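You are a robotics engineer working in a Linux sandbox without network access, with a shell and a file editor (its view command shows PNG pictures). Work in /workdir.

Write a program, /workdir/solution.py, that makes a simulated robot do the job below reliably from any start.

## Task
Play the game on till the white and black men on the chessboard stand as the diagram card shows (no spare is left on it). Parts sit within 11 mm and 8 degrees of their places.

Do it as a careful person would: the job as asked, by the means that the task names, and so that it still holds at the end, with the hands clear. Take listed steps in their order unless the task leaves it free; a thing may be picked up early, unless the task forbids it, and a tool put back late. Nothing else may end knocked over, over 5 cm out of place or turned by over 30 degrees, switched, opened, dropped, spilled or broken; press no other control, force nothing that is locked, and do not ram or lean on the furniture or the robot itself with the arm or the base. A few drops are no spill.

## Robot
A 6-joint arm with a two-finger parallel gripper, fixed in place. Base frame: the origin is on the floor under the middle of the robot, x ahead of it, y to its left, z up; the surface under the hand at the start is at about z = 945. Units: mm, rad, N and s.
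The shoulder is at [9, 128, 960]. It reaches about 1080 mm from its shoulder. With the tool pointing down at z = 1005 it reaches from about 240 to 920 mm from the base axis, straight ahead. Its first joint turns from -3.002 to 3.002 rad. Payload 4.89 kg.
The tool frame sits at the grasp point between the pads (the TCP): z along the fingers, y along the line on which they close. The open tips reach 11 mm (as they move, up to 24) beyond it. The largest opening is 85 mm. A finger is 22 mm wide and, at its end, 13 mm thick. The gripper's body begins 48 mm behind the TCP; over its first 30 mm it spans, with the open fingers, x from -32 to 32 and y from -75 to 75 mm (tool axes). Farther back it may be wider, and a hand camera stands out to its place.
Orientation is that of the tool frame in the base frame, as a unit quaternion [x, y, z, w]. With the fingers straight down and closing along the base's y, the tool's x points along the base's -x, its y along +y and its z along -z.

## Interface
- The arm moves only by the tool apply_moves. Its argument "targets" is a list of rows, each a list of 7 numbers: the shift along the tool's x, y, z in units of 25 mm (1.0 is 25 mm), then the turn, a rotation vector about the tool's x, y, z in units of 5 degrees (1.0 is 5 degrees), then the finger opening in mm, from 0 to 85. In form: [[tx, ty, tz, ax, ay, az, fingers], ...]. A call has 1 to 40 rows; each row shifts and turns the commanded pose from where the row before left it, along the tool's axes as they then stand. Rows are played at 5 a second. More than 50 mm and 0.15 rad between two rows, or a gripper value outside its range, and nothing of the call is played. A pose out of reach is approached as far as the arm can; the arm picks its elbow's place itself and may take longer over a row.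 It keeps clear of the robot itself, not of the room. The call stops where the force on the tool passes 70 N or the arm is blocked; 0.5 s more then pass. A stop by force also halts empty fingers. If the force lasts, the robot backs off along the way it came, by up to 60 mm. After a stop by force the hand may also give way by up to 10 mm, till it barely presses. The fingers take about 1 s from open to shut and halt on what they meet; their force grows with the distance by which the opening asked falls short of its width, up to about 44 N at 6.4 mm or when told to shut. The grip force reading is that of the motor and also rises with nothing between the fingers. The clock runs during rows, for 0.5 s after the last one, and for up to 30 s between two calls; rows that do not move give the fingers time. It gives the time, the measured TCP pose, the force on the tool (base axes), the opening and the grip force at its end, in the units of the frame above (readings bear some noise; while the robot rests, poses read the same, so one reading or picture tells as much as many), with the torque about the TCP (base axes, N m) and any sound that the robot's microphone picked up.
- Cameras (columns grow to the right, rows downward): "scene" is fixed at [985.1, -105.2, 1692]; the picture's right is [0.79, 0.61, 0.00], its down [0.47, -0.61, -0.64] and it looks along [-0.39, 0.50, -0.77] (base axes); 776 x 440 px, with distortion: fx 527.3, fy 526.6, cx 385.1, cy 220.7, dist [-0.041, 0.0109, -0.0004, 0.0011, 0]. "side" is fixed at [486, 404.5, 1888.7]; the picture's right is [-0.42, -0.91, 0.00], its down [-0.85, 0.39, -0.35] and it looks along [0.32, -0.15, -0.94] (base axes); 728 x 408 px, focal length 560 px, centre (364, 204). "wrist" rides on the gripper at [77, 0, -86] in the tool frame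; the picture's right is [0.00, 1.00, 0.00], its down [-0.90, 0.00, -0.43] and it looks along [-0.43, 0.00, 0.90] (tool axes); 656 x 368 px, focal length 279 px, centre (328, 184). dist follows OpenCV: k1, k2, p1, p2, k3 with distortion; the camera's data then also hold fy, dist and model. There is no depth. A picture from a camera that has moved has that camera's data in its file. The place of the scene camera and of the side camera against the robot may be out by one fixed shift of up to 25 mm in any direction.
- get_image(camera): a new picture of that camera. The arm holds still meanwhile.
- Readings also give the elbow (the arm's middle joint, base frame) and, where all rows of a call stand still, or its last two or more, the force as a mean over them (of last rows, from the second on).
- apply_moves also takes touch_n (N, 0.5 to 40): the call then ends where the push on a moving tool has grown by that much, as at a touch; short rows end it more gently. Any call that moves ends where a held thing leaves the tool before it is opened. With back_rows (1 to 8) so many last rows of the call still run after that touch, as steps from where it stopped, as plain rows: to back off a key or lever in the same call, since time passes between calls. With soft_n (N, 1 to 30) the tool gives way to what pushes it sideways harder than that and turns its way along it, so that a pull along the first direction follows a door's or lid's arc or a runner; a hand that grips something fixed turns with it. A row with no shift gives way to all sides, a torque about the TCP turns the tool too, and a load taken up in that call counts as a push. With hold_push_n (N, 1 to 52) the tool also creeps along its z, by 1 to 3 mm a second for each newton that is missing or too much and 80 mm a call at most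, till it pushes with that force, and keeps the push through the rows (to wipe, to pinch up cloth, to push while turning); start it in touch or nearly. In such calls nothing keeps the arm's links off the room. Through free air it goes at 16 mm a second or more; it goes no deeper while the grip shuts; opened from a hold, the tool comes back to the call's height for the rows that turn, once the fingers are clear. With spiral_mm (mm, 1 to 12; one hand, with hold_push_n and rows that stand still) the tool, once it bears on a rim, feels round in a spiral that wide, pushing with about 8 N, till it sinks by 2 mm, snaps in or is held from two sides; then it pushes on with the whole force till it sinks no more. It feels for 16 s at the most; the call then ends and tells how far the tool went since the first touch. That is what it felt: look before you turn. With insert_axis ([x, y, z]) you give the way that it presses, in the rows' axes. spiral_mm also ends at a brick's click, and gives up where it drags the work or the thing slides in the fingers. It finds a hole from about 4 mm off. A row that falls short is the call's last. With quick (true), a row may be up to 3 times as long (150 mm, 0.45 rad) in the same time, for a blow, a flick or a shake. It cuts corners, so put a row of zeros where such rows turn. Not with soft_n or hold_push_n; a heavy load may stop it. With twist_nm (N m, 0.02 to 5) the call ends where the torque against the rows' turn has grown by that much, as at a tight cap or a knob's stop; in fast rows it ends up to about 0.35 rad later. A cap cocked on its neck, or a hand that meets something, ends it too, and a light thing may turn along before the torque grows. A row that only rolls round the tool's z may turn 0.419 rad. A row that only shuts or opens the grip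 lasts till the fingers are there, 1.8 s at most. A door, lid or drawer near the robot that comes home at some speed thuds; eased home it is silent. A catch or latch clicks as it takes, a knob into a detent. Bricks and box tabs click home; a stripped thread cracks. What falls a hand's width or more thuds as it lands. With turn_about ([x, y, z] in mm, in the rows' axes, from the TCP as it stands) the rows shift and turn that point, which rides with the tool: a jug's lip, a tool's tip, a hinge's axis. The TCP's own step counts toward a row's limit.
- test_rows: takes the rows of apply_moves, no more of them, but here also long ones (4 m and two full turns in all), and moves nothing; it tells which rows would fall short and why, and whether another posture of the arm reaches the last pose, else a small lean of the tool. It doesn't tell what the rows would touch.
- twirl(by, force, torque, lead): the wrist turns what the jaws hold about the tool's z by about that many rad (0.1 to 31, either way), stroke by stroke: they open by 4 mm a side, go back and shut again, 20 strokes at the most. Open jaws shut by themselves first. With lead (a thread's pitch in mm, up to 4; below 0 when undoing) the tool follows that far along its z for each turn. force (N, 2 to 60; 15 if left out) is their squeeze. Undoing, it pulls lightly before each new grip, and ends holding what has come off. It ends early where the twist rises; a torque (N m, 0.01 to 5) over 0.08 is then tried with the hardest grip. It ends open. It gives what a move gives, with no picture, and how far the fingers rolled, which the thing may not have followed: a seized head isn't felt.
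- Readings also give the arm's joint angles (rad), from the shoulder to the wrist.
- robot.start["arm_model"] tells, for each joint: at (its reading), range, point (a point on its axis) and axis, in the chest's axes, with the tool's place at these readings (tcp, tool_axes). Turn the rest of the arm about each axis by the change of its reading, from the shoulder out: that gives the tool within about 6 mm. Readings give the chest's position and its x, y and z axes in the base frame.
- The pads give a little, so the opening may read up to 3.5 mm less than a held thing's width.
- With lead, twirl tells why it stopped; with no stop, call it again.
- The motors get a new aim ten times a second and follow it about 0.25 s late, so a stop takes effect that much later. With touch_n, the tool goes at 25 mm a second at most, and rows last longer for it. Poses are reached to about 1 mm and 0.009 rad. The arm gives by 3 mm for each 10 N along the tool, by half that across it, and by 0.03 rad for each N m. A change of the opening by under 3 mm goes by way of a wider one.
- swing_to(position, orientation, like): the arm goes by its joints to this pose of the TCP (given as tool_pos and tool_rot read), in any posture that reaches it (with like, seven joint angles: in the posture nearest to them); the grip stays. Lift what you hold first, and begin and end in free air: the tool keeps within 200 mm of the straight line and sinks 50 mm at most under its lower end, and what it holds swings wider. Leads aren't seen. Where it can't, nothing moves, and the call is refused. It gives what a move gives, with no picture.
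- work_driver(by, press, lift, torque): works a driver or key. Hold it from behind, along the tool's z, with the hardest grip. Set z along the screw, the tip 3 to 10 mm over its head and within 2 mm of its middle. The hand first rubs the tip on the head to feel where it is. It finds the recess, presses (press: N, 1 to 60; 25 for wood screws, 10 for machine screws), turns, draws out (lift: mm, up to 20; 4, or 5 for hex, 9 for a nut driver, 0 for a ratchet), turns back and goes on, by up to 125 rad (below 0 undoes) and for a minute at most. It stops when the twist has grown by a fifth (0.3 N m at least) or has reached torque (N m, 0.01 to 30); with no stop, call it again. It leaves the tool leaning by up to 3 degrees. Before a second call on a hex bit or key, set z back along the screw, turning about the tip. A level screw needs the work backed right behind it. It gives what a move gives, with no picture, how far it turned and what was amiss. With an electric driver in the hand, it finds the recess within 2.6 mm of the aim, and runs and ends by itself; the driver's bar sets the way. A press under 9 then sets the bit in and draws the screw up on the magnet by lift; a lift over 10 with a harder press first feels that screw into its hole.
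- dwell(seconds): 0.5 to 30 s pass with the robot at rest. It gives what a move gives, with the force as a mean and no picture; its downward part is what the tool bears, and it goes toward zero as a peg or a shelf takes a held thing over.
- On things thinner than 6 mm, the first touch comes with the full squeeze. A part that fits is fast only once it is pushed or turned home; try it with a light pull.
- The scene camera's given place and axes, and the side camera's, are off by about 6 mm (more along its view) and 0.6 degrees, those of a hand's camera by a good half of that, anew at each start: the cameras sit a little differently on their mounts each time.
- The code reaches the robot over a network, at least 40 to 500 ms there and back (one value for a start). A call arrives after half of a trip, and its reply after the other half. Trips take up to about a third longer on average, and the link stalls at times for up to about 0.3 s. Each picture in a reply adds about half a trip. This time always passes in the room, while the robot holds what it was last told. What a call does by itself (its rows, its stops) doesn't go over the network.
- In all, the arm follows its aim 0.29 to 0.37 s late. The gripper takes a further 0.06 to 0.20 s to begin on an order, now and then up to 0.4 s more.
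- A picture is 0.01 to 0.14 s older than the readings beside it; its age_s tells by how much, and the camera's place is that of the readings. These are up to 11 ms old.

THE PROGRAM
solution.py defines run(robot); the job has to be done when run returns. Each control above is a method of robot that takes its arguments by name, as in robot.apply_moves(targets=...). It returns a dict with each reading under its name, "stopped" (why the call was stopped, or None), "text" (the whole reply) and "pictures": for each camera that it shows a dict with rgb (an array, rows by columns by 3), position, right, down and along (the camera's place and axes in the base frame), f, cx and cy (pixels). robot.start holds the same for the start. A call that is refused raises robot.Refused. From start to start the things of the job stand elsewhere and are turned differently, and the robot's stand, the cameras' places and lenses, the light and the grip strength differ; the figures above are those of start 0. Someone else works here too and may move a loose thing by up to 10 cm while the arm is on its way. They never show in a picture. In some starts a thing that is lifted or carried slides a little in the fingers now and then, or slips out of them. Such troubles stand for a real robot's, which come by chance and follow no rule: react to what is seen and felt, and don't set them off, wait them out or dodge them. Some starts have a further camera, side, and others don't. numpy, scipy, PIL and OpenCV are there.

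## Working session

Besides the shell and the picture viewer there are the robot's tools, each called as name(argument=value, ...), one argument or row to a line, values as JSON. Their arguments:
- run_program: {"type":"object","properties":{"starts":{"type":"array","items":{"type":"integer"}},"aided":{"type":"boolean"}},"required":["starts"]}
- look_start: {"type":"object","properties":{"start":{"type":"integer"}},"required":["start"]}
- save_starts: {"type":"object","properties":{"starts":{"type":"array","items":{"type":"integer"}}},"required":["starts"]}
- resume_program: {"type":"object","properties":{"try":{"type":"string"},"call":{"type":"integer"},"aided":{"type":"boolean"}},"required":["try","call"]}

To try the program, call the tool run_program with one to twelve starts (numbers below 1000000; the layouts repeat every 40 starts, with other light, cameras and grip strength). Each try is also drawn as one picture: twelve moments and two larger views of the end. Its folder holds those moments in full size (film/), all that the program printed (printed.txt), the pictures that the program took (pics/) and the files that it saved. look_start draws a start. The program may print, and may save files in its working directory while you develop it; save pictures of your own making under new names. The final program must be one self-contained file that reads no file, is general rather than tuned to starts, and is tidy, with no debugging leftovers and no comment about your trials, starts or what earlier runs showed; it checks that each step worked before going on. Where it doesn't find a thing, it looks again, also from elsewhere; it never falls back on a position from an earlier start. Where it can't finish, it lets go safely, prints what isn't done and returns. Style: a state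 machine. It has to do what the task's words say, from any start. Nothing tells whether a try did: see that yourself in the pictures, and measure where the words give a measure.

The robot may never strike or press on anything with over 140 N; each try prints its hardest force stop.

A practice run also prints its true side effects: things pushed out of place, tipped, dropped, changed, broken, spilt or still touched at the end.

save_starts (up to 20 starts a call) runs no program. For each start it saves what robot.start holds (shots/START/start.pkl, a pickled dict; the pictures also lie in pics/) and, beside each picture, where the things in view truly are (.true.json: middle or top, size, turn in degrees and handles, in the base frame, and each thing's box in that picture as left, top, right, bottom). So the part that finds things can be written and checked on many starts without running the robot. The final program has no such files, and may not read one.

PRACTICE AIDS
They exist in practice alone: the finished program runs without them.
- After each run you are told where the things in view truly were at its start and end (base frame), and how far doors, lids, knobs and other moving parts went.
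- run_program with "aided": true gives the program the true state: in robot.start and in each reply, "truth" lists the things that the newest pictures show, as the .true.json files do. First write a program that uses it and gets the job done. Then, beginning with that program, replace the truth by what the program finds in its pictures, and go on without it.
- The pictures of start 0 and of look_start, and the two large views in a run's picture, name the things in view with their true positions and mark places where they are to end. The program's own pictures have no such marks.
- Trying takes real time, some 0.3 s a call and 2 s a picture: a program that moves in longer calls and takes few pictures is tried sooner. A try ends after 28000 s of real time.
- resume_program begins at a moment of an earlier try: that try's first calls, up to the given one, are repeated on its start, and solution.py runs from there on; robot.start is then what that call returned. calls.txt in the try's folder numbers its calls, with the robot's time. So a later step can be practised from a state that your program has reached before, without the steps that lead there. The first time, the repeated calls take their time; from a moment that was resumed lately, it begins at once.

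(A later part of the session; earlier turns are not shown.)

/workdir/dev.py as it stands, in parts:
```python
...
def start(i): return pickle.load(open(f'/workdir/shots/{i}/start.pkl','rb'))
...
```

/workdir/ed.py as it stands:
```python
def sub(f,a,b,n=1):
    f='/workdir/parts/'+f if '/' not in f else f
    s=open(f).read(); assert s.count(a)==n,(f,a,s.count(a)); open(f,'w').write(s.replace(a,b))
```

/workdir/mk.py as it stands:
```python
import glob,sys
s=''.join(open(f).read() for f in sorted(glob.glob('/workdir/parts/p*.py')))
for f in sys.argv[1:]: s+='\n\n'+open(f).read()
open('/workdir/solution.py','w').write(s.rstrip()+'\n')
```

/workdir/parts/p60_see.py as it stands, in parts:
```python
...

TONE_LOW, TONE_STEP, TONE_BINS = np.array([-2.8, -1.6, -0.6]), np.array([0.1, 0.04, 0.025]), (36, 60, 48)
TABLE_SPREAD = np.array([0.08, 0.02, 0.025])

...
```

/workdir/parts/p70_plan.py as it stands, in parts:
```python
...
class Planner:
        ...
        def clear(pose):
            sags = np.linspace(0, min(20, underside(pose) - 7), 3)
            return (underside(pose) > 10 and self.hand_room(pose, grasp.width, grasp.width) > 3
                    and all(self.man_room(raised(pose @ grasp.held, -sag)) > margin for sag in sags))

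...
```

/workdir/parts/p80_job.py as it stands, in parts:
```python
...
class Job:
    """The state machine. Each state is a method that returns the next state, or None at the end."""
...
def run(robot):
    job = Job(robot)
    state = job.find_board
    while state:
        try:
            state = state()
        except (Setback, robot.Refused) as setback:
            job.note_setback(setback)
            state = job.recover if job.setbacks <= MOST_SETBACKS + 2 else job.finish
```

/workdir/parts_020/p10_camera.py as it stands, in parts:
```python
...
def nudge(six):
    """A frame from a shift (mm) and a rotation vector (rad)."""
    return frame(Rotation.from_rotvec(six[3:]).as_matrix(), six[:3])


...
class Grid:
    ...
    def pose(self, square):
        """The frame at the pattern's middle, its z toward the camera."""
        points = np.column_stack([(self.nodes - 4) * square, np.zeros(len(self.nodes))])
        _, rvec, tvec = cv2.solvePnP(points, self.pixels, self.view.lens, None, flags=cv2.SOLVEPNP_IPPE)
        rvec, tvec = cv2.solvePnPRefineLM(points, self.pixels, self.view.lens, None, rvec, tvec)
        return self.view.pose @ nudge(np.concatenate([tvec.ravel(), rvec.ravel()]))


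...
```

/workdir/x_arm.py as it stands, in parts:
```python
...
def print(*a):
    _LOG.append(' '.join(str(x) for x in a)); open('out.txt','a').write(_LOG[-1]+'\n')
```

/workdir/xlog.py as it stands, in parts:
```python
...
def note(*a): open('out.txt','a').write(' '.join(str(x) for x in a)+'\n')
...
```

run_program(
  starts=[2000,2001,2002,2004,2006,2010,2011,2013,2019,2026,2027,2029],
)

```text
start 2000: the program ran to its end; ended at 283 s after 104 calls; force stops 0; side effects: none; picture: runs/022_start2000/film.png
truly, at the start (base frame, mm): chess rook middle [552.0, 254.0, 999.0], turned -163.0 degrees; chess knight middle [579.0, 230.0, 1001.0], turned 105.0 degrees; chess bishop middle [609.0, 200.0, 1002.0], turned 136.0 degrees; chess queen middle [637.0, 174.0, 1006.0], turned -141.0 degrees; chess king middle [665.0, 147.0, 1011.0], turned -92.0 degrees; chess bishop middle [693.0, 119.0, 1002.0], turned 36.0 degrees; chess rook middle [749.0, 65.0, 999.0], turned -115.0 degrees; chess pawn middle [580.0, 284.0, 993.0], turned -119.0 degrees; chess pawn middle [608.0, 255.0, 993.0], turned 139.0 degrees; chess pawn middle [636.0, 228.0, 993.0], turned -47.0 degrees; chess pawn middle [722.0, 146.0, 993.0], turned 146.0 degrees; chess pawn middle [747.0, 120.0, 993.0], turned 45.0 degrees; chess pawn middle [777.0, 92.0, 993.0], turned -180.0 degrees; chess knight middle [749.0, 174.0, 1001.0], turned 15.0 degrees; chess pawn middle [719.0, 257.0, 993.0], turned -71.0 degrees; chess pawn middle [747.0, 229.0, 993.0], turned 13.0 degrees
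truly, at the end (base frame, mm): chess rook middle [552.0, 254.0, 999.0], turned -163.0 degrees; chess knight middle [663.0, 259.0, 1001.0], turned 105.0 degrees; chess bishop middle [609.0, 200.0, 1002.0], turned 136.0 degrees; chess queen middle [637.0, 174.0, 1006.0], turned -141.0 degrees; chess king middle [722.0, 92.0, 1011.0], turned -92.0 degrees; chess bishop middle [691.0, 173.0, 1002.0], turned 36.0 degrees; chess rook middle [693.0, 119.0, 999.0], turned -115.0 degrees; chess pawn middle [580.0, 284.0, 993.0], turned -119.0 degrees; chess pawn middle [608.0, 255.0, 993.0], turned 139.0 degrees; chess pawn middle [636.0, 228.0, 993.0], turned -47.0 degrees; chess pawn middle [722.0, 146.0, 993.0], turned 146.0 degrees; chess pawn middle [747.0, 120.0, 993.0], turned 45.0 degrees; chess pawn middle [777.0, 92.0, 993.0], turned -180.0 degrees; chess knight middle [749.0, 174.0, 1001.0], turned 15.0 degrees; chess pawn middle [719.0, 257.0, 993.0], turned -71.0 degrees; chess pawn middle [747.0, 229.0, 993.0], turned 13.0 degrees

start 2001: the program ran to its end; ended at 291 s after 104 calls; force stops 0; side effects: none; picture: runs/022_start2001/film.png
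truly, at the start (base frame, mm): chess rook middle [481.0, 113.0, 999.0], turned -163.0 degrees; chess knight middle [508.0, 88.0, 1001.0], turned 105.0 degrees; chess bishop middle [539.0, 59.0, 1002.0], turned 136.0 degrees; chess queen middle [566.0, 33.0, 1006.0], turned -141.0 degrees; chess king middle [594.0, 6.0, 1011.0], turned -92.0 degrees; chess bishop middle [622.0, -22.0, 1002.0], turned 36.0 degrees; chess rook middle [678.0, -76.0, 999.0], turned -115.0 degrees; chess pawn middle [509.0, 143.0, 993.0], turned -119.0 degrees; chess pawn middle [538.0, 114.0, 993.0], turned 139.0 degrees; chess pawn middle [565.0, 87.0, 993.0], turned -47.0 degrees; chess pawn middle [651.0, 5.0, 993.0], turned 146.0 degrees; chess pawn middle [677.0, -21.0, 993.0], turned 45.0 degrees; chess pawn middle [706.0, -49.0, 993.0], turned -180.0 degrees; chess knight middle [678.0, 33.0, 1001.0], turned 15.0 degrees; chess pawn middle [649.0, 116.0, 993.0], turned -71.0 degrees; chess pawn middle [676.0, 88.0, 993.0], turned 13.0 degrees
truly, at the end (base frame, mm): chess rook middle [481.0, 113.0, 999.0], turned -163.0 degrees; chess knight middle [593.0, 118.0, 1001.0], turned 106.0 degrees; chess bishop middle [539.0, 59.0, 1002.0], turned 136.0 degrees; chess queen middle [566.0, 33.0, 1006.0], turned -141.0 degrees; chess king middle [651.0, -49.0, 1011.0], turned -92.0 degrees; chess bishop middle [622.0, 32.0, 1002.0], turned 36.0 degrees; chess rook middle [624.0, -21.0, 999.0], turned -115.0 degrees; chess pawn middle [509.0, 143.0, 993.0], turned -119.0 degrees; chess pawn middle [538.0, 114.0, 993.0], turned 139.0 degrees; chess pawn middle [565.0, 87.0, 993.0], turned -47.0 degrees; chess pawn middle [651.0, 5.0, 993.0], turned 146.0 degrees; chess pawn middle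 [677.0, -21.0, 993.0], turned 45.0 degrees; chess pawn middle [706.0, -49.0, 993.0], turned -180.0 degrees; chess knight middle [678.0, 33.0, 1001.0], turned 15.0 degrees; chess pawn middle [649.0, 116.0, 993.0], turned -71.0 degrees; chess pawn middle [676.0, 88.0, 993.0], turned 13.0 degrees

start 2002: the program ran to its end; ended at 288 s after 104 calls; force stops 0; side effects: none; picture: runs/022_start2002/film.png
truly, at the start (base frame, mm): chess rook middle [446.0, 219.0, 999.0], turned -163.0 degrees; chess knight middle [473.0, 194.0, 1001.0], turned 105.0 degrees; chess bishop middle [503.0, 164.0, 1002.0], turned 136.0 degrees; chess queen middle [530.0, 139.0, 1006.0], turned -141.0 degrees; chess king middle [558.0, 112.0, 1011.0], turned -92.0 degrees; chess bishop middle [587.0, 84.0, 1002.0], turned 36.0 degrees; chess rook middle [643.0, 30.0, 999.0], turned -115.0 degrees; chess pawn middle [474.0, 249.0, 993.0], turned -119.0 degrees; chess pawn middle [502.0, 219.0, 993.0], turned 139.0 degrees; chess pawn middle [530.0, 193.0, 993.0], turned -47.0 degrees; chess pawn middle [616.0, 110.0, 993.0], turned 146.0 degrees; chess pawn middle [641.0, 84.0, 993.0], turned 45.0 degrees; chess pawn middle [670.0, 57.0, 993.0], turned -180.0 degrees; chess knight middle [643.0, 139.0, 1001.0], turned 15.0 degrees; chess pawn middle [613.0, 222.0, 993.0], turned -71.0 degrees; chess pawn middle [641.0, 194.0, 993.0], turned 13.0 degrees
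truly, at the end (base frame, mm): chess rook middle [446.0, 219.0, 999.0], turned -163.0 degrees; chess knight middle [556.0, 223.0, 1001.0], turned 105.0 degrees; chess bishop middle [503.0, 164.0, 1002.0], turned 136.0 degrees; chess queen middle [530.0, 139.0, 1006.0], turned -141.0 degrees; chess king middle [615.0, 56.0, 1011.0], turned -92.0 degrees; chess bishop middle [585.0, 139.0, 1002.0], turned 36.0 degrees; chess rook middle [587.0, 83.0, 999.0], turned -115.0 degrees; chess pawn middle [474.0, 249.0, 993.0], turned -119.0 degrees; chess pawn middle [502.0, 219.0, 993.0], turned 139.0 degrees; chess pawn middle [530.0, 193.0, 993.0], turned -47.0 degrees; chess pawn middle [616.0, 110.0, 993.0], turned 146.0 degrees; chess pawn middle [641.0, 84.0, 993.0], turned 45.0 degrees; chess pawn middle [670.0, 57.0, 993.0], turned -180.0 degrees; chess knight middle [643.0, 139.0, 1001.0], turned 15.0 degrees; chess pawn middle [613.0, 222.0, 993.0], turned -71.0 degrees; chess pawn middle [641.0, 194.0, 993.0], turned 13.0 degrees

start 2004: the program ran to its end; ended at 277 s after 104 calls; force stops 0; side effects: none; picture: runs/022_start2004/film.png
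truly, at the start (base frame, mm): chess rook middle [517.0, 149.0, 999.0], turned -163.0 degrees; chess knight middle [543.0, 124.0, 1001.0], turned 105.0 degrees; chess bishop middle [574.0, 94.0, 1002.0], turned 136.0 degrees; chess queen middle [601.0, 68.0, 1006.0], turned -141.0 degrees; chess king middle [629.0, 42.0, 1011.0], turned -92.0 degrees; chess bishop middle [658.0, 13.0, 1002.0], turned 36.0 degrees; chess rook middle [713.0, -41.0, 999.0], turned -115.0 degrees; chess pawn middle [544.0, 178.0, 993.0], turned -119.0 degrees; chess pawn middle [573.0, 149.0, 993.0], turned 139.0 degrees; chess pawn middle [601.0, 122.0, 993.0], turned -47.0 degrees; chess pawn middle [686.0, 40.0, 993.0], turned 146.0 degrees; chess pawn middle [712.0, 14.0, 993.0], turned 45.0 degrees; chess pawn middle [741.0, -13.0, 993.0], turned -180.0 degrees; chess knight middle [714.0, 69.0, 1001.0], turned 15.0 degrees; chess pawn middle [684.0, 152.0, 993.0], turned -71.0 degrees; chess pawn middle [711.0, 123.0, 993.0], turned 13.0 degrees
truly, at the end (base frame, mm): chess rook middle [517.0, 149.0, 999.0], turned -163.0 degrees; chess knight middle [628.0, 153.0, 1001.0], turned 105.0 degrees; chess bishop middle [574.0, 94.0, 1002.0], turned 136.0 degrees; chess queen middle [601.0, 68.0, 1006.0], turned -141.0 degrees; chess king middle [685.0, -13.0, 1011.0], turned -92.0 degrees; chess bishop middle [657.0, 69.0, 1002.0], turned 36.0 degrees; chess rook middle [658.0, 13.0, 999.0], turned -115.0 degrees; chess pawn middle [544.0, 178.0, 993.0], turned -119.0 degrees; chess pawn middle [573.0, 149.0, 993.0], turned 139.0 degrees; chess pawn middle [601.0, 122.0, 993.0], turned -47.0 degrees; chess pawn middle [686.0, 40.0, 993.0], turned 146.0 degrees; chess pawn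 middle [712.0, 14.0, 993.0], turned 45.0 degrees; chess pawn middle [741.0, -13.0, 993.0], turned -180.0 degrees; chess knight middle [714.0, 69.0, 1001.0], turned 15.0 degrees; chess pawn middle [684.0, 152.0, 993.0], turned -71.0 degrees; chess pawn middle [711.0, 123.0, 993.0], turned 13.0 degrees

start 2006: the program ran to its end; ended at 308 s after 104 calls; force stops 0; side effects: none; picture: runs/022_start2006/film.png
truly, at the start (base frame, mm): chess rook middle [517.0, 290.0, 999.0], turned -163.0 degrees; chess knight middle [543.0, 265.0, 1001.0], turned 105.0 degrees; chess bishop middle [574.0, 235.0, 1002.0], turned 136.0 degrees; chess queen middle [601.0, 210.0, 1006.0], turned -141.0 degrees; chess king middle [629.0, 183.0, 1011.0], turned -92.0 degrees; chess bishop middle [658.0, 155.0, 1002.0], turned 36.0 degrees; chess rook middle [713.0, 101.0, 999.0], turned -115.0 degrees; chess pawn middle [544.0, 320.0, 993.0], turned -119.0 degrees; chess pawn middle [573.0, 290.0, 993.0], turned 139.0 degrees; chess pawn middle [601.0, 264.0, 993.0], turned -47.0 degrees; chess pawn middle [686.0, 181.0, 993.0], turned 146.0 degrees; chess pawn middle [712.0, 155.0, 993.0], turned 45.0 degrees; chess pawn middle [741.0, 128.0, 993.0], turned -180.0 degrees; chess knight middle [714.0, 210.0, 1001.0], turned 15.0 degrees; chess pawn middle [684.0, 293.0, 993.0], turned -71.0 degrees; chess pawn middle [711.0, 265.0, 993.0], turned 13.0 degrees
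truly, at the end (base frame, mm): chess rook middle [517.0, 290.0, 999.0], turned -163.0 degrees; chess knight middle [627.0, 294.0, 1001.0], turned 106.0 degrees; chess bishop middle [574.0, 235.0, 1002.0], turned 136.0 degrees; chess queen middle [601.0, 210.0, 1006.0], turned -141.0 degrees; chess king middle [685.0, 128.0, 1011.0], turned -92.0 degrees; chess bishop middle [656.0, 209.0, 1002.0], turned 35.0 degrees; chess rook middle [658.0, 154.0, 999.0], turned -115.0 degrees; chess pawn middle [544.0, 320.0, 993.0], turned -119.0 degrees; chess pawn middle [573.0, 290.0, 993.0], turned 139.0 degrees; chess pawn middle [601.0, 264.0, 993.0], turned -47.0 degrees; chess pawn middle [686.0, 181.0, 993.0], turned 146.0 degrees; chess pawn middle [712.0, 155.0, 993.0], turned 45.0 degrees; chess pawn middle [741.0, 128.0, 993.0], turned -180.0 degrees; chess knight middle [714.0, 210.0, 1001.0], turned 15.0 degrees; chess pawn middle [684.0, 293.0, 993.0], turned -71.0 degrees; chess pawn middle [711.0, 265.0, 993.0], turned 13.0 degrees

start 2010: the program ran to its end; ended at 288 s after 104 calls; force stops 0; side effects: none; picture: runs/022_start2010/film.png
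truly, at the start (base frame, mm): chess rook middle [517.0, 78.0, 999.0], turned -163.0 degrees; chess knight middle [543.0, 53.0, 1001.0], turned 105.0 degrees; chess bishop middle [574.0, 23.0, 1002.0], turned 136.0 degrees; chess queen middle [601.0, -3.0, 1006.0], turned -141.0 degrees; chess king middle [629.0, -29.0, 1011.0], turned -92.0 degrees; chess bishop middle [658.0, -58.0, 1002.0], turned 36.0 degrees; chess rook middle [713.0, -112.0, 999.0], turned -115.0 degrees; chess pawn middle [544.0, 107.0, 993.0], turned -119.0 degrees; chess pawn middle [573.0, 78.0, 993.0], turned 139.0 degrees; chess pawn middle [601.0, 52.0, 993.0], turned -47.0 degrees; chess pawn middle [686.0, -31.0, 993.0], turned 146.0 degrees; chess pawn middle [712.0, -57.0, 993.0], turned 45.0 degrees; chess pawn middle [741.0, -84.0, 993.0], turned -180.0 degrees; chess knight middle [714.0, -2.0, 1001.0], turned 15.0 degrees; chess pawn middle [684.0, 81.0, 993.0], turned -71.0 degrees; chess pawn middle [711.0, 52.0, 993.0], turned 13.0 degrees
truly, at the end (base frame, mm): chess rook middle [517.0, 78.0, 999.0], turned -163.0 degrees; chess knight middle [628.0, 82.0, 1001.0], turned 105.0 degrees; chess bishop middle [574.0, 23.0, 1002.0], turned 136.0 degrees; chess queen middle [601.0, -3.0, 1006.0], turned -141.0 degrees; chess king middle [687.0, -85.0, 1011.0], turned -92.0 degrees; chess bishop middle [655.0, -2.0, 1002.0], turned 35.0 degrees; chess rook middle [658.0, -58.0, 999.0], turned -115.0 degrees; chess pawn middle [544.0, 107.0, 993.0], turned -119.0 degrees; chess pawn middle [573.0, 78.0, 993.0], turned 139.0 degrees; chess pawn middle [601.0, 52.0, 993.0], turned -47.0 degrees; chess pawn middle [686.0, -31.0, 993.0], turned 146.0 degrees; chess pawn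 middle [712.0, -57.0, 993.0], turned 45.0 degrees; chess pawn middle [741.0, -84.0, 993.0], turned -180.0 degrees; chess knight middle [714.0, -2.0, 1001.0], turned 15.0 degrees; chess pawn middle [684.0, 81.0, 993.0], turned -71.0 degrees; chess pawn middle [711.0, 52.0, 993.0], turned 13.0 degrees

start 2011: the program ran to its end; ended at 297 s after 104 calls; force stops 0; side effects: none; picture: runs/022_start2011/film.png
truly, at the start (base frame, mm): chess rook middle [481.0, 113.0, 999.0], turned -163.0 degrees; chess knight middle [508.0, 88.0, 1001.0], turned 105.0 degrees; chess bishop middle [539.0, 58.0, 1002.0], turned 136.0 degrees; chess queen middle [566.0, 32.0, 1006.0], turned -141.0 degrees; chess king middle [594.0, 6.0, 1011.0], turned -92.0 degrees; chess bishop middle [622.0, -22.0, 1002.0], turned 36.0 degrees; chess rook middle [678.0, -76.0, 999.0], turned -115.0 degrees; chess pawn middle [509.0, 143.0, 993.0], turned -119.0 degrees; chess pawn middle [538.0, 113.0, 993.0], turned 139.0 degrees; chess pawn middle [565.0, 87.0, 993.0], turned -47.0 degrees; chess pawn middle [651.0, 4.0, 993.0], turned 146.0 degrees; chess pawn middle [677.0, -22.0, 993.0], turned 45.0 degrees; chess pawn middle [706.0, -49.0, 993.0], turned -180.0 degrees; chess knight middle [678.0, 33.0, 1001.0], turned 15.0 degrees; chess pawn middle [649.0, 116.0, 993.0], turned -71.0 degrees; chess pawn middle [676.0, 88.0, 993.0], turned 13.0 degrees
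truly, at the end (base frame, mm): chess rook middle [481.0, 113.0, 999.0], turned -163.0 degrees; chess knight middle [591.0, 117.0, 1001.0], turned 105.0 degrees; chess bishop middle [539.0, 58.0, 1002.0], turned 136.0 degrees; chess queen middle [566.0, 32.0, 1006.0], turned -141.0 degrees; chess king middle [650.0, -49.0, 1011.0], turned -92.0 degrees; chess bishop middle [623.0, 31.0, 1002.0], turned 26.0 degrees; chess rook middle [623.0, -24.0, 999.0], turned -115.0 degrees; chess pawn middle [509.0, 143.0, 993.0], turned -119.0 degrees; chess pawn middle [538.0, 113.0, 993.0], turned 139.0 degrees; chess pawn middle [565.0, 87.0, 993.0], turned -47.0 degrees; chess pawn middle [651.0, 4.0, 993.0], turned 146.0 degrees; chess pawn middle [677.0, -22.0, 993.0], turned 45.0 degrees; chess pawn middle [706.0, -49.0, 993.0], turned -180.0 degrees; chess knight middle [678.0, 33.0, 1001.0], turned 15.0 degrees; chess pawn middle [649.0, 116.0, 993.0], turned -71.0 degrees; chess pawn middle [676.0, 88.0, 993.0], turned 13.0 degrees

start 2013: the program ran to its end; ended at 282 s after 104 calls; force stops 0; side effects: none; picture: runs/022_start2013/film.png
truly, at the start (base frame, mm): chess rook middle [481.0, 184.0, 999.0], turned -163.0 degrees; chess knight middle [508.0, 159.0, 1001.0], turned 105.0 degrees; chess bishop middle [539.0, 129.0, 1002.0], turned 136.0 degrees; chess queen middle [566.0, 103.0, 1006.0], turned -141.0 degrees; chess king middle [594.0, 77.0, 1011.0], turned -92.0 degrees; chess bishop middle [622.0, 49.0, 1002.0], turned 36.0 degrees; chess rook middle [678.0, -5.0, 999.0], turned -115.0 degrees; chess pawn middle [509.0, 213.0, 993.0], turned -119.0 degrees; chess pawn middle [538.0, 184.0, 993.0], turned 139.0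 degrees; chess pawn middle [565.0, 158.0, 993.0], turned -47.0 degrees; chess pawn middle [651.0, 75.0, 993.0], turned 146.0 degrees; chess pawn middle [677.0, 49.0, 993.0], turned 45.0 degrees; chess pawn middle [706.0, 22.0, 993.0], turned -180.0 degrees; chess knight middle [678.0, 104.0, 1001.0], turned 15.0 degrees; chess pawn middle [649.0, 187.0, 993.0], turned -71.0 degrees; chess pawn middle [676.0, 159.0, 993.0], turned 13.0 degrees
truly, at the end (base frame, mm): chess rook middle [481.0, 184.0, 999.0], turned -163.0 degrees; chess knight middle [591.0, 187.0, 1001.0], turned 105.0 degrees; chess bishop middle [539.0, 129.0, 1002.0], turned 136.0 degrees; chess queen middle [566.0, 103.0, 1006.0], turned -141.0 degrees; chess king middle [650.0, 21.0, 1011.0], turned -92.0 degrees; chess bishop middle [621.0, 104.0, 1002.0], turned 36.0 degrees; chess rook middle [622.0, 48.0, 999.0], turned -115.0 degrees; chess pawn middle [509.0, 213.0, 993.0], turned -119.0 degrees; chess pawn middle [538.0, 184.0, 993.0], turned 139.0 degrees; chess pawn middle [565.0, 158.0, 993.0], turned -47.0 degrees; chess pawn middle [651.0, 75.0, 993.0], turned 146.0 degrees; chess pawn middle [677.0, 49.0, 993.0], turned 45.0 degrees; chess pawn middle [706.0, 22.0, 993.0], turned -180.0 degrees; chess knight middle [678.0, 104.0, 1001.0], turned 15.0 degrees; chess pawn middle [649.0, 187.0, 993.0], turned -71.0 degrees; chess pawn middle [676.0, 159.0, 993.0], turned 13.0 degrees

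start 2019: the program ran to its end; ended at 275 s after 104 calls; force stops 0; side effects: none; picture: runs/022_start2019/film.png
truly, at the start (base frame, mm): chess rook middle [446.0, 149.0, 999.0], turned -163.0 degrees; chess knight middle [473.0, 124.0, 1001.0], turned 105.0 degrees; chess bishop middle [503.0, 94.0, 1002.0], turned 136.0 degrees; chess queen middle [530.0, 68.0, 1006.0], turned -141.0 degrees; chess king middle [558.0, 42.0, 1011.0], turned -92.0 degrees; chess bishop middle [587.0, 13.0, 1002.0], turned 36.0 degrees; chess rook middle [643.0, -41.0, 999.0], turned -115.0 degrees; chess pawn middle [474.0, 178.0, 993.0], turned -119.0 degrees; chess pawn middle [502.0, 149.0, 993.0], turned 139.0 degrees; chess pawn middle [530.0, 122.0, 993.0], turned -47.0 degrees; chess pawn middle [616.0, 40.0, 993.0], turned 146.0 degrees; chess pawn middle [641.0, 14.0, 993.0], turned 45.0 degrees; chess pawn middle [670.0, -13.0, 993.0], turned -180.0 degrees; chess knight middle [643.0, 69.0, 1001.0], turned 15.0 degrees; chess pawn middle [613.0, 152.0, 993.0], turned -71.0 degrees; chess pawn middle [641.0, 123.0, 993.0], turned 13.0 degrees
truly, at the end (base frame, mm): chess rook middle [446.0, 149.0, 999.0], turned -163.0 degrees; chess knight middle [558.0, 153.0, 1001.0], turned 105.0 degrees; chess bishop middle [503.0, 94.0, 1002.0], turned 136.0 degrees; chess queen middle [530.0, 68.0, 1006.0], turned -141.0 degrees; chess king middle [614.0, -14.0, 1011.0], turned -92.0 degrees; chess bishop middle [587.0, 69.0, 1002.0], turned 36.0 degrees; chess rook middle [589.0, 13.0, 999.0], turned -115.0 degrees; chess pawn middle [474.0, 178.0, 993.0], turned -119.0 degrees; chess pawn middle [502.0, 149.0, 993.0], turned 139.0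 degrees; chess pawn middle [530.0, 122.0, 993.0], turned -47.0 degrees; chess pawn middle [616.0, 40.0, 993.0], turned 146.0 degrees; chess pawn middle [641.0, 14.0, 993.0], turned 45.0 degrees; chess pawn middle [670.0, -13.0, 993.0], turned -180.0 degrees; chess knight middle [643.0, 69.0, 1001.0], turned 15.0 degrees; chess pawn middle [613.0, 152.0, 993.0], turned -71.0 degrees; chess pawn middle [641.0, 123.0, 993.0], turned 13.0 degrees

start 2026: the program ran to its end; ended at 274 s after 104 calls; force stops 0; side effects: none; picture: runs/022_start2026/film.png
truly, at the start (base frame, mm): chess rook middle [552.0, 113.0, 999.0], turned -163.0 degrees; chess knight middle [579.0, 88.0, 1001.0], turned 105.0 degrees; chess bishop middle [609.0, 58.0, 1002.0], turned 136.0 degrees; chess queen middle [637.0, 32.0, 1006.0], turned -141.0 degrees; chess king middle [665.0, 6.0, 1011.0], turned -92.0 degrees; chess bishop middle [693.0, -22.0, 1002.0], turned 36.0 degrees; chess rook middle [749.0, -76.0, 999.0], turned -115.0 degrees; chess pawn middle [580.0, 143.0, 993.0], turned -119.0 degrees; chess pawn middle [608.0, 113.0, 993.0], turned 139.0 degrees; chess pawn middle [636.0, 87.0, 993.0], turned -47.0 degrees; chess pawn middle [722.0, 4.0, 993.0], turned 146.0 degrees; chess pawn middle [747.0, -22.0, 993.0], turned 45.0 degrees; chess pawn middle [777.0, -49.0, 993.0], turned -180.0 degrees; chess knight middle [749.0, 33.0, 1001.0], turned 15.0 degrees; chess pawn middle [719.0, 116.0, 993.0], turned -71.0 degrees; chess pawn middle [747.0, 88.0, 993.0], turned 13.0 degrees
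truly, at the end (base frame, mm): chess rook middle [552.0, 113.0, 999.0], turned -163.0 degrees; chess knight middle [662.0, 117.0, 1001.0], turned 105.0 degrees; chess bishop middle [609.0, 58.0, 1002.0], turned 136.0 degrees; chess queen middle [637.0, 32.0, 1006.0], turned -141.0 degrees; chess king middle [721.0, -49.0, 1011.0], turned -92.0 degrees; chess bishop middle [692.0, 32.0, 1002.0], turned 36.0 degrees; chess rook middle [694.0, -23.0, 999.0], turned -115.0 degrees; chess pawn middle [580.0, 143.0, 993.0], turned -119.0 degrees; chess pawn middle [608.0, 113.0, 993.0], turned 139.0 degrees; chess pawn middle [636.0, 87.0, 993.0], turned -47.0 degrees; chess pawn middle [722.0, 4.0, 993.0], turned 146.0 degrees; chess pawn middle [747.0, -22.0, 993.0], turned 45.0 degrees; chess pawn middle [777.0, -49.0, 993.0], turned -180.0 degrees; chess knight middle [749.0, 33.0, 1001.0], turned 15.0 degrees; chess pawn middle [719.0, 116.0, 993.0], turned -71.0 degrees; chess pawn middle [747.0, 88.0, 993.0], turned 13.0 degrees

start 2027: the program ran to its end; ended at 323 s after 104 calls; force stops 0; side effects: none; picture: runs/022_start2027/film.png
truly, at the start (base frame, mm): chess rook middle [517.0, 78.0, 999.0], turned -163.0 degrees; chess knight middle [543.0, 53.0, 1001.0], turned 105.0 degrees; chess bishop middle [574.0, 23.0, 1002.0], turned 136.0 degrees; chess queen middle [601.0, -3.0, 1006.0], turned -141.0 degrees; chess king middle [629.0, -29.0, 1011.0], turned -92.0 degrees; chess bishop middle [658.0, -58.0, 1002.0], turned 36.0 degrees; chess rook middle [713.0, -111.0, 999.0], turned -115.0 degrees; chess pawn middle [544.0, 107.0, 993.0], turned -119.0 degrees; chess pawn middle [573.0, 78.0, 993.0], turned 139.0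 degrees; chess pawn middle [601.0, 52.0, 993.0], turned -47.0 degrees; chess pawn middle [686.0, -31.0, 993.0], turned 146.0 degrees; chess pawn middle [712.0, -57.0, 993.0], turned 45.0 degrees; chess pawn middle [741.0, -84.0, 993.0], turned -180.0 degrees; chess knight middle [714.0, -2.0, 1001.0], turned 15.0 degrees; chess pawn middle [684.0, 81.0, 993.0], turned -71.0 degrees; chess pawn middle [711.0, 53.0, 993.0], turned 13.0 degrees
truly, at the end (base frame, mm): chess rook middle [517.0, 78.0, 999.0], turned -163.0 degrees; chess knight middle [626.0, 82.0, 1001.0], turned 105.0 degrees; chess bishop middle [574.0, 23.0, 1002.0], turned 136.0 degrees; chess queen middle [601.0, -3.0, 1006.0], turned -141.0 degrees; chess king middle [687.0, -83.0, 1011.0], turned -92.0 degrees; chess bishop middle [656.0, -1.0, 1002.0], turned 36.0 degrees; chess rook middle [657.0, -57.0, 999.0], turned -115.0 degrees; chess pawn middle [544.0, 107.0, 993.0], turned -119.0 degrees; chess pawn middle [573.0, 78.0, 993.0], turned 139.0 degrees; chess pawn middle [601.0, 52.0, 993.0], turned -47.0 degrees; chess pawn middle [686.0, -31.0, 993.0], turned 146.0 degrees; chess pawn middle [712.0, -57.0, 993.0], turned 45.0 degrees; chess pawn middle [741.0, -84.0, 993.0], turned -180.0 degrees; chess knight middle [714.0, -2.0, 1001.0], turned 15.0 degrees; chess pawn middle [684.0, 81.0, 993.0], turned -71.0 degrees; chess pawn middle [711.0, 53.0, 993.0], turned 13.0 degrees

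start 2029: the program ran to its end; ended at 298 s after 116 calls; force stops 0; side effects: none; picture: runs/022_start2029/film.png
truly, at the start (base frame, mm): chess rook middle [517.0, 290.0, 999.0], turned -163.0 degrees; chess knight middle [543.0, 265.0, 1001.0], turned 105.0 degrees; chess bishop middle [574.0, 235.0, 1002.0], turned 136.0 degrees; chess queen middle [601.0, 209.0, 1006.0], turned -141.0 degrees; chess king middle [629.0, 183.0, 1011.0], turned -92.0 degrees; chess bishop middle [658.0, 154.0, 1002.0], turned 36.0 degrees; chess rook middle [713.0, 100.0, 999.0], turned -115.0 degrees; chess pawn middle [544.0, 319.0, 993.0], turned -119.0 degrees; chess pawn middle [573.0, 290.0, 993.0], turned 139.0 degrees; chess pawn middle [601.0, 264.0, 993.0], turned -47.0 degrees; chess pawn middle [686.0, 181.0, 993.0], turned 146.0 degrees; chess pawn middle [712.0, 155.0, 993.0], turned 45.0 degrees; chess pawn middle [741.0, 128.0, 993.0], turned -180.0 degrees; chess knight middle [714.0, 210.0, 1001.0], turned 15.0 degrees; chess pawn middle [684.0, 293.0, 993.0], turned -71.0 degrees; chess pawn middle [711.0, 265.0, 993.0], turned 13.0 degrees
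truly, at the end (base frame, mm): chess rook middle [517.0, 290.0, 999.0], turned -163.0 degrees; chess knight middle [627.0, 294.0, 1001.0], turned 105.0 degrees; chess bishop middle [574.0, 235.0, 1002.0], turned 136.0 degrees; chess queen middle [601.0, 209.0, 1006.0], turned -141.0 degrees; chess king middle [686.0, 127.0, 1011.0], turned -92.0 degrees; chess bishop middle [657.0, 208.0, 1002.0], turned 35.0 degrees; chess rook middle [658.0, 155.0, 999.0], turned -115.0 degrees; chess pawn middle [544.0, 319.0, 993.0], turned -119.0 degrees; chess pawn middle [573.0, 290.0, 993.0], turned 139.0 degrees; chess pawn middle [601.0, 264.0, 993.0], turned -47.0 degrees; chess pawn middle [686.0, 181.0, 993.0], turned 146.0 degrees; chess pawn middle [712.0, 155.0, 993.0], turned 45.0 degrees; chess pawn middle [741.0, 128.0, 993.0], turned -180.0 degrees; chess knight middle [714.0, 210.0, 1001.0], turned 15.0 degrees; chess pawn middle [684.0, 293.0, 993.0], turned -71.0 degrees; chess pawn middle [711.0, 265.0, 993.0], turned 13.0 degrees
Setback: the black queen for d8 is not where he was thought to be.
```

```bash
cd /workdir && grep -A14 "^approach the white bishop" runs/022_start2011/out.txt | cut -c1-200; echo; grep -B12 -A3 "Setback" runs/022_start2029/out.txt | cut -c1-200; echo; grep -h "placed" runs/022_*/out.txt | python -c "
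import sys,re,numpy as np
d={}
for l in sys.stdin:
    v=[float(x) for x in re.findall(r'-?\d+\.\d*',l.split('[')[1])]; d.setdefault(l.split('[')[0].strip(),[]).append(np.hypot(v[0],v[1]))
for k,v in d.items(): print(k,np.round(np.max(v),1),np.round(np.mean(v),1))"; grep -h "  off" runs/022_*/out.txt | sort | uniq -c | sort -rn | head; grep -h cpu runs/022_*/out.txt | sort -k2 -n | tail -3
```

```text
approach the white bishop for e2 from [  58.6 -136.7    0. ] up 1.0 to [ 19.5 -97.6   0. ] up 1.0
   [48] t=146.9 rows 17 at [  65.1 -131.   147.1] gap 25.6 0.1 F [0.0, -0.5, 0.0]  
   [49] picture wrist
grip 
   [50] t=151.2 rows 8 at [  59.1 -135.8   77.7] gap 25.6 0.1 F [-0.4, 0.2, 0.5]  
   [51] t=153.1 rows 3 at [  59.2 -135.6   77.8] gap 15.9 38.6 F [0.9, 0.0, 0.0]  
carry_over 
   [52] t=155.8 rows 9 at [ 21.7 -96.2 108. ] gap 15.7 38.6 F [0.0, 0.3, -0.3]  
set_down 
   [53] t=159.9 rows 16 at [ 22.1 -96.6  77.5] gap 15.7 39.1 F [0.3, 0.0, 0.4] stopped in row 16: the force on the tool 
   [54] t=161.6 rows 3 at [ 22.1 -96.6  77.5] gap 22.1 0.0 F [-0.1, -0.5, -0.2]  
   [55] t=164.1 rows 8 at [ 25.6 -92.1 146.9] gap 22.1 0.1 F [0.2, 0.1, 0.2]  
check_move 
   [56] picture wrist
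  placed the white bishop for e2 [2.7 0.  0. ]

grip 
   [59] t=159.5 rows 8 at [ 60.3 134.3  74.2] gap 25.5 0.0 F [0.5, 0.5, -0.3]  
   [60] t=161.3 rows 3 at [ 61.  135.2  74.9] gap 16.0 42.0 F [0.7, 0.2, 1.5]  
carry_over 
   [61] t=163.8 rows 9 at [ 20.1  96.1 103.1] gap 16.0 41.6 F [-0.5, -1.0, 0.7]  
set_down 
   [62] t=167.9 rows 16 at [20.5 97.3 74.8] gap 16.0 42.4 F [-0.1, -0.3, 0.7] stopped in row 16: the force on the tool 
   [63] t=169.4 rows 3 at [20.4 97.2 74.8] gap 22.2 0.1 F [-0.2, 0.3, -0.4]  
   [64] t=171.7 rows 8 at [ 30.9  86.3 147. ] gap 22.2 0.1 F [0.7, -0.2, 0.8]  
check_move 
   [65] picture wrist
  placed the black bishop for e7 [0.  0.7 0. ]
PRINT Setback: the black queen for d8 is not where he was thought to be.
recover 
measure_board 
   [66] t=177.8 rows 25 at [-31.3  -1.3 257.7] gap 85.2 0.0 F [-0.1, 0.8, 0.7]  

placed the black knight for f6 3.4 1.3
placed the white knight for c3 1.8 1.0
placed the black pawn for e6 2.7 1.1
placed the white bishop for e2 2.7 1.1
placed the black bishop for e7 3.9 1.3
placed the white king for g1 1.8 0.8
placed the white rook for f1 2.1 0.9
placed the black pawn for a6 2.0 0.8
     23   off [] lost []
      1   off ['the black knight for f6 [55.4 61.3  0. ]'] lost []
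      1   off ['the black bishop for e7 [16.9 94.3  0. ]'] lost []
  cpu 8.8
  cpu 8.8
  cpu 8.9
```

```bash
cd /workdir && python - <<'E'
from ed import sub
sub('p80_job.py','except (Setback, robot.Refused) as setback:','except (Setback, robot.Refused, ValueError, cv2.error) as setback:')
s=open('parts/p00_head.py').read()
if not s.startswith('"""'):
    s='''"""Plays the moves on a diagram card on a chessboard.

The hand's camera measures the board, reads the card's diagram and list of moves, and fits a model of
every man to its pictures. The moves are then played in order, each checked by grip, touch and sight.
After any setback everything is looked at again, and whoever is off his square is put right first.
The states are the last methods of Job; run() steps through them.
"""
'''+s
    open('parts/p00_head.py','w').write(s)
E
cat > xshift.py <<'E'
SH={}
_ap=Job.approach
SHIFTS={3:[70,-70,0,0,0,0.17],8:[39.05,0,0,0,0,0],12:[0,39.05,0,0,0,0],14:[-5,4,0,0,0,0.02]}
COUNT=[0]
def _shift(self):
    SH['n']=SH.get('n',0)+1
    if SH['n']==SH['k']:
        self.board.pose=self.board.pose@nudge(SH['v']); del self.moves[1:]
        note('DELIBERATE belief shift',SH['v'],self.transfer.man); print('belief shift',SH['v'],self.transfer.man)
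    return _ap(self)
Job.approach=_shift
_run3=run
def run(robot):
    import zlib
    j=zlib.crc32(robot.start['pictures']['scene']['rgb'].tobytes())
    SH.clear(); SH.update(k=[1,3,3,2][j%4],v=list(SHIFTS.values())[j%4]); _run3(robot)
E
python - <<'E'
import pickle,zlib,glob
print({i:zlib.crc32(pickle.load(open(f'/workdir/shots/{i}/start.pkl','rb'))['pictures']['scene']['rgb'].tobytes())%4 for i in range(16)})
E
python mk.py xlog.py xshift.py
```

```text
{0: 2, 1: 0, 2: 1, 3: 2, 4: 0, 5: 2, 6: 0, 7: 3, 8: 1, 9: 1, 10: 2, 11: 1, 12: 2, 13: 3, 14: 3, 15: 3}
```

run_program(
  starts=[0,1,2,7],
  aided=true,
)

```text
start 0: the program ran to its end; ended at 246 s after 80 calls; force stops 0; side effects: none; picture: runs/023_start0/film.png
truly, at the start (base frame, mm): chess rook middle [552.0, 254.0, 999.0], turned -163.0 degrees; chess knight middle [579.0, 230.0, 1001.0], turned 105.0 degrees; chess bishop middle [609.0, 200.0, 1002.0], turned 136.0 degrees; chess queen middle [637.0, 174.0, 1006.0], turned -141.0 degrees; chess king middle [665.0, 147.0, 1011.0], turned -92.0 degrees; chess bishop middle [693.0, 119.0, 1002.0], turned 36.0 degrees; chess rook middle [749.0, 65.0, 999.0], turned -115.0 degrees; chess pawn middle [580.0, 284.0, 993.0], turned -119.0 degrees; chess pawn middle [608.0, 255.0, 993.0], turned 139.0 degrees; chess pawn middle [636.0, 228.0, 993.0], turned -47.0 degrees; chess pawn middle [722.0, 146.0, 993.0], turned 146.0 degrees; chess pawn middle [747.0, 120.0, 993.0], turned 45.0 degrees; chess pawn middle [777.0, 92.0, 993.0], turned -180.0 degrees; chess knight middle [749.0, 174.0, 1001.0], turned 15.0 degrees; chess pawn middle [719.0, 257.0, 993.0], turned -71.0 degrees; chess pawn middle [747.0, 229.0, 993.0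], turned 13.0 degrees
truly, at the end (base frame, mm): chess rook middle [552.0, 254.0, 999.0], turned -163.0 degrees; chess knight middle [663.0, 258.0, 1001.0], turned 105.0 degrees; chess bishop middle [609.0, 200.0, 1002.0], turned 136.0 degrees; chess queen middle [637.0, 174.0, 1006.0], turned -141.0 degrees; chess king middle [665.0, 147.0, 1011.0], turned -92.0 degrees; chess bishop middle [691.0, 174.0, 1002.0], turned 36.0 degrees; chess rook middle [749.0, 65.0, 999.0], turned -115.0 degrees; chess pawn middle [580.0, 284.0, 993.0], turned -119.0 degrees; chess pawn middle [608.0, 255.0, 993.0], turned 139.0 degrees; chess pawn middle [636.0, 228.0, 993.0], turned -47.0 degrees; chess pawn middle [722.0, 146.0, 993.0], turned 146.0 degrees; chess pawn middle [747.0, 120.0, 993.0], turned 45.0 degrees; chess pawn middle [777.0, 92.0, 993.0], turned -180.0 degrees; chess knight middle [749.0, 174.0, 1001.0], turned 15.0 degrees; chess pawn middle [719.0, 257.0, 993.0], turned -71.0 degrees; chess pawn middle [747.0, 229.0, 993.0], turned 13.0 degrees
belief shift [0, 39.05, 0, 0, 0, 0] the black pawn for e6
Setback: a pose is out of reach.

start 1: the program ran to its end; ended at 180 s after 64 calls; force stops 0; side effects: none; picture: runs/023_start1/film.png
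truly, at the start (base frame, mm): chess rook middle [481.0, 113.0, 999.0], turned -163.0 degrees; chess knight middle [508.0, 88.0, 1001.0], turned 105.0 degrees; chess bishop middle [539.0, 58.0, 1002.0], turned 136.0 degrees; chess queen middle [566.0, 32.0, 1006.0], turned -141.0 degrees; chess king middle [594.0, 6.0, 1011.0], turned -92.0 degrees; chess bishop middle [622.0, -22.0, 1002.0], turned 36.0 degrees; chess rook middle [678.0, -76.0, 999.0], turned -115.0 degrees; chess pawn middle [509.0, 143.0, 993.0], turned -119.0 degrees; chess pawn middle [538.0, 113.0, 993.0], turned 139.0 degrees; chess pawn middle [565.0, 87.0, 993.0], turned -47.0 degrees; chess pawn middle [651.0, 4.0, 993.0], turned 146.0 degrees; chess pawn middle [677.0, -22.0, 993.0], turned 45.0 degrees; chess pawn middle [706.0, -49.0, 993.0], turned -180.0 degrees; chess knight middle [678.0, 33.0, 1001.0], turned 15.0 degrees; chess pawn middle [649.0, 116.0, 993.0], turned -71.0 degrees; chess pawn middle [676.0, 88.0, 993.0], turned 13.0 degrees
truly, at the end (base frame, mm): chess rook middle [481.0, 113.0, 999.0], turned -163.0 degrees; chess knight middle [592.0, 116.0, 1001.0], turned 105.0 degrees; chess bishop middle [539.0, 58.0, 1002.0], turned 136.0 degrees; chess queen middle [566.0, 32.0, 1006.0], turned -141.0 degrees; chess king middle [594.0, 6.0, 1011.0], turned -92.0 degrees; chess bishop middle [622.0, -22.0, 1002.0], turned 36.0 degrees; chess rook middle [678.0, -76.0, 999.0], turned -115.0 degrees; chess pawn middle [509.0, 143.0, 993.0], turned -119.0 degrees; chess pawn middle [538.0, 113.0, 993.0], turned 139.0 degrees; chess pawn middle [565.0, 87.0, 993.0], turned -47.0 degrees; chess pawn middle [651.0, 4.0, 993.0], turned 146.0 degrees; chess pawn middle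 [677.0, -22.0, 993.0], turned 45.0 degrees; chess pawn middle [706.0, -49.0, 993.0], turned -180.0 degrees; chess knight middle [678.0, 33.0, 1001.0], turned 15.0 degrees; chess pawn middle [649.0, 116.0, 993.0], turned -71.0 degrees; chess pawn middle [676.0, 88.0, 993.0], turned 13.0 degrees
belief shift [70, -70, 0, 0, 0, 0.17] the black knight for f6
Setback: the black knight for f6 is not where he was thought to be.

start 2: the program ran to its end; ended at 202 s after 73 calls; force stops 0; side effects: none; picture: runs/023_start2/film.png
truly, at the start (base frame, mm): chess rook middle [446.0, 219.0, 999.0], turned -163.0 degrees; chess knight middle [473.0, 194.0, 1001.0], turned 105.0 degrees; chess bishop middle [503.0, 164.0, 1002.0], turned 136.0 degrees; chess queen middle [530.0, 139.0, 1006.0], turned -141.0 degrees; chess king middle [558.0, 112.0, 1011.0], turned -92.0 degrees; chess bishop middle [587.0, 84.0, 1002.0], turned 36.0 degrees; chess rook middle [643.0, 30.0, 999.0], turned -115.0 degrees; chess pawn middle [474.0, 249.0, 993.0], turned -119.0 degrees; chess pawn middle [502.0, 219.0, 993.0], turned 139.0 degrees; chess pawn middle [530.0, 193.0, 993.0], turned -47.0 degrees; chess pawn middle [616.0, 110.0, 993.0], turned 146.0 degrees; chess pawn middle [641.0, 84.0, 993.0], turned 45.0 degrees; chess pawn middle [670.0, 57.0, 993.0], turned -180.0 degrees; chess knight middle [643.0, 139.0, 1001.0], turned 15.0 degrees; chess pawn middle [613.0, 222.0, 993.0], turned -71.0 degrees; chess pawn middle [641.0, 194.0, 993.0], turned 13.0 degrees
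truly, at the end (base frame, mm): chess rook middle [446.0, 219.0, 999.0], turned -163.0 degrees; chess knight middle [557.0, 224.0, 1001.0], turned 105.0 degrees; chess bishop middle [503.0, 164.0, 1002.0], turned 136.0 degrees; chess queen middle [530.0, 139.0, 1006.0], turned -141.0 degrees; chess king middle [558.0, 112.0, 1011.0], turned -92.0 degrees; chess bishop middle [587.0, 84.0, 1002.0], turned 36.0 degrees; chess rook middle [643.0, 30.0, 999.0], turned -115.0 degrees; chess pawn middle [474.0, 249.0, 993.0], turned -119.0 degrees; chess pawn middle [502.0, 219.0, 993.0], turned 139.0 degrees; chess pawn middle [530.0, 193.0, 993.0], turned -47.0 degrees; chess pawn middle [616.0, 110.0, 993.0], turned 146.0 degrees; chess pawn middle [641.0, 84.0, 993.0], turned 45.0 degrees; chess pawn middle [670.0, 57.0, 993.0], turned -180.0 degrees; chess knight middle [643.0, 139.0, 1001.0], turned 15.0 degrees; chess pawn middle [613.0, 222.0, 993.0], turned -71.0 degrees; chess pawn middle [641.0, 194.0, 993.0], turned 13.0 degrees
belief shift [-5, 4, 0, 0, 0, 0.02] the white knight for c3
Setback: something stands on the board where nothing was.

start 7: the program ran to its end; ended at 206 s after 73 calls; force stops 0; side effects: none; picture: runs/023_start7/film.png
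truly, at the start (base frame, mm): chess rook middle [517.0, 219.0, 999.0], turned -163.0 degrees; chess knight middle [543.0, 195.0, 1001.0], turned 105.0 degrees; chess bishop middle [574.0, 165.0, 1002.0], turned 136.0 degrees; chess queen middle [601.0, 139.0, 1006.0], turned -141.0 degrees; chess king middle [629.0, 112.0, 1011.0], turned -92.0 degrees; chess bishop middle [658.0, 84.0, 1002.0], turned 36.0 degrees; chess rook middle [713.0, 30.0, 999.0], turned -115.0 degrees; chess pawn middle [544.0, 249.0, 993.0], turned -119.0 degrees; chess pawn middle [573.0, 220.0, 993.0], turned 139.0 degrees; chess pawn middle [601.0, 193.0, 993.0], turned -47.0 degrees; chess pawn middle [686.0, 111.0, 993.0], turned 146.0 degrees; chess pawn middle [712.0, 85.0, 993.0], turned 45.0 degrees; chess pawn middle [741.0, 57.0, 993.0], turned -180.0 degrees; chess knight middle [714.0, 139.0, 1001.0], turned 15.0 degrees; chess pawn middle [684.0, 222.0, 993.0], turned -71.0 degrees; chess pawn middle [711.0, 194.0, 993.0], turned 13.0 degrees
truly, at the end (base frame, mm): chess rook middle [517.0, 219.0, 999.0], turned -163.0 degrees; chess knight middle [628.0, 224.0, 1001.0], turned 105.0 degrees; chess bishop middle [574.0, 165.0, 1002.0], turned 136.0 degrees; chess queen middle [601.0, 139.0, 1006.0], turned -141.0 degrees; chess king middle [629.0, 112.0, 1011.0], turned -92.0 degrees; chess bishop middle [658.0, 84.0, 1002.0], turned 36.0 degrees; chess rook middle [713.0, 30.0, 999.0], turned -115.0 degrees; chess pawn middle [544.0, 249.0, 993.0], turned -119.0 degrees; chess pawn middle [573.0, 220.0, 993.0], turned 139.0 degrees; chess pawn middle [601.0, 193.0, 993.0], turned -47.0 degrees; chess pawn middle [686.0, 111.0, 993.0], turned 146.0 degrees; chess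 pawn middle [712.0, 85.0, 993.0], turned 45.0 degrees; chess pawn middle [741.0, 57.0, 993.0], turned -180.0 degrees; chess knight middle [714.0, 139.0, 1001.0], turned 15.0 degrees; chess pawn middle [684.0, 222.0, 993.0], turned -71.0 degrees; chess pawn middle [711.0, 194.0, 993.0], turned 13.0 degrees
belief shift [-5, 4, 0, 0, 0, 0.02] the white knight for c3
Setback: something stands on the board where nothing was.
```

```bash
cd /workdir && python mk.py && awk 'length>120{print FILENAME":"FNR": "length}' solution.py; python - <<'E'
import ast,re,collections
src=open('/workdir/solution.py').read(); t=ast.parse(src)
names=[]
for n in ast.walk(t):
    if isinstance(n,(ast.FunctionDef,ast.ClassDef)): names.append(n.name)
    if isinstance(n,(ast.Import,ast.ImportFrom)): names+=[(a.asname or a.name) for a in n.names]
for n in t.body:
    if isinstance(n,ast.Assign):
        for x in ast.walk(n.targets[0]):
            if isinstance(x,ast.Name): names.append(x.id)
attrs={n.attr for n in ast.walk(t) if isinstance(n,ast.Attribute) and isinstance(n.ctx,ast.Store)}
loads={n.attr for n in ast.walk(t) if isinstance(n,ast.Attribute) and isinstance(n.ctx,ast.Load)}
print('unused', [n for n in set(names) if len(re.findall(r'\b'+n+r'\b',src))<2])
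print('attrs never read',attrs-loads)
for f in ast.walk(t):
    if isinstance(f,ast.FunctionDef):
        st={n.id for n in ast.walk(f) if isinstance(n,ast.Name) and isinstance(n.ctx,ast.Store)}|{a.arg for a in f.args.args}
        ld={n.id for n in ast.walk(f) if isinstance(n,ast.Name) and isinstance(n.ctx,ast.Load)}
        if st-ld-{'_','self'}: print(f.name,st-ld-{'_','self'})
print(len(src.split('\n')),len(src))
E
grep -n -i -E "open\(|pickle|truth|trial|earlier|debug|start [0-9]" solution.py; grep -n "^ *#\|  # " solution.py | grep -v -- "----" | cut -c1-160
```

```text
unused ['__str__']
attrs never read set()
1587 78267
24:SQUARE = 39.05          # side of a square of the board, mm
25:RIM = 22.0              # width of the board's red rim, mm
26:BOARD_THICKNESS = 18.0  # height of the board's face above the table, mm
27:CARD_SQUARE = 30.5      # side of a square of the diagram, mm
28:SAFE_HEIGHT = 120.0     # the hand travels at least this far above the board, mm
29:IN_PLACE = 5.0          # a man this near the middle of his square is left there, mm
30:# Outermost points of the fingers, the body and the camera, in the tool frame.
281:# Level rings from the foot up: height, reach to the front, to the back and to each side (mm).
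558:CELL = 48               # pixels to a square in the flattened picture of the card
560:# The left edges of the diagram's signs in twelve rows from the top. All but the knight are symmetrical.
1032:# Height at which a standing man is held, and his width there (mm).
1036:LEAST_ROOM, AMPLE_ROOM = 0.5, 7.0   # between the hand and the other men, mm
1037:SLIDE = 28.0                        # how far a man may sink in the fingers and still be set down, mm
1268:# Looks at the board: shift of the aim away from the robot, heading against that way, pitch, distance.
1271:# Looks at the card: the aim, in squares right of and above the diagram's middle, and the distance.
1274:MOST_TRIES = 8          # transfers of one man toward one square
1276:MOST_LOOKS_AGAIN = 3    # surveys in a row that show no way on
```

```bash
cd /workdir && python - <<'E'
from ed import sub
sub('p60_see.py','TONE_LOW, TONE_STEP, TONE_BINS =','# The bins in which colours (as log_colour gives them) are counted.\nTONE_LOW, TONE_STEP, TONE_BINS =')
sub('p60_see.py','TABLE_SPREAD = np.array([0.08, 0.02, 0.025])','TABLE_SPREAD = np.array([0.08, 0.02, 0.025])    # of the bare table\'s colour over a short way')
E
python mk.py && python -c "import ast;ast.parse(open('solution.py').read())" && awk 'length>120' solution.py; cp solution.py final_candidate_1.py; cp -r parts parts_final1; md5sum solution.py
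```

```text
144f92eb0c8e3b7d64a2818962c4975a  solution.py
```

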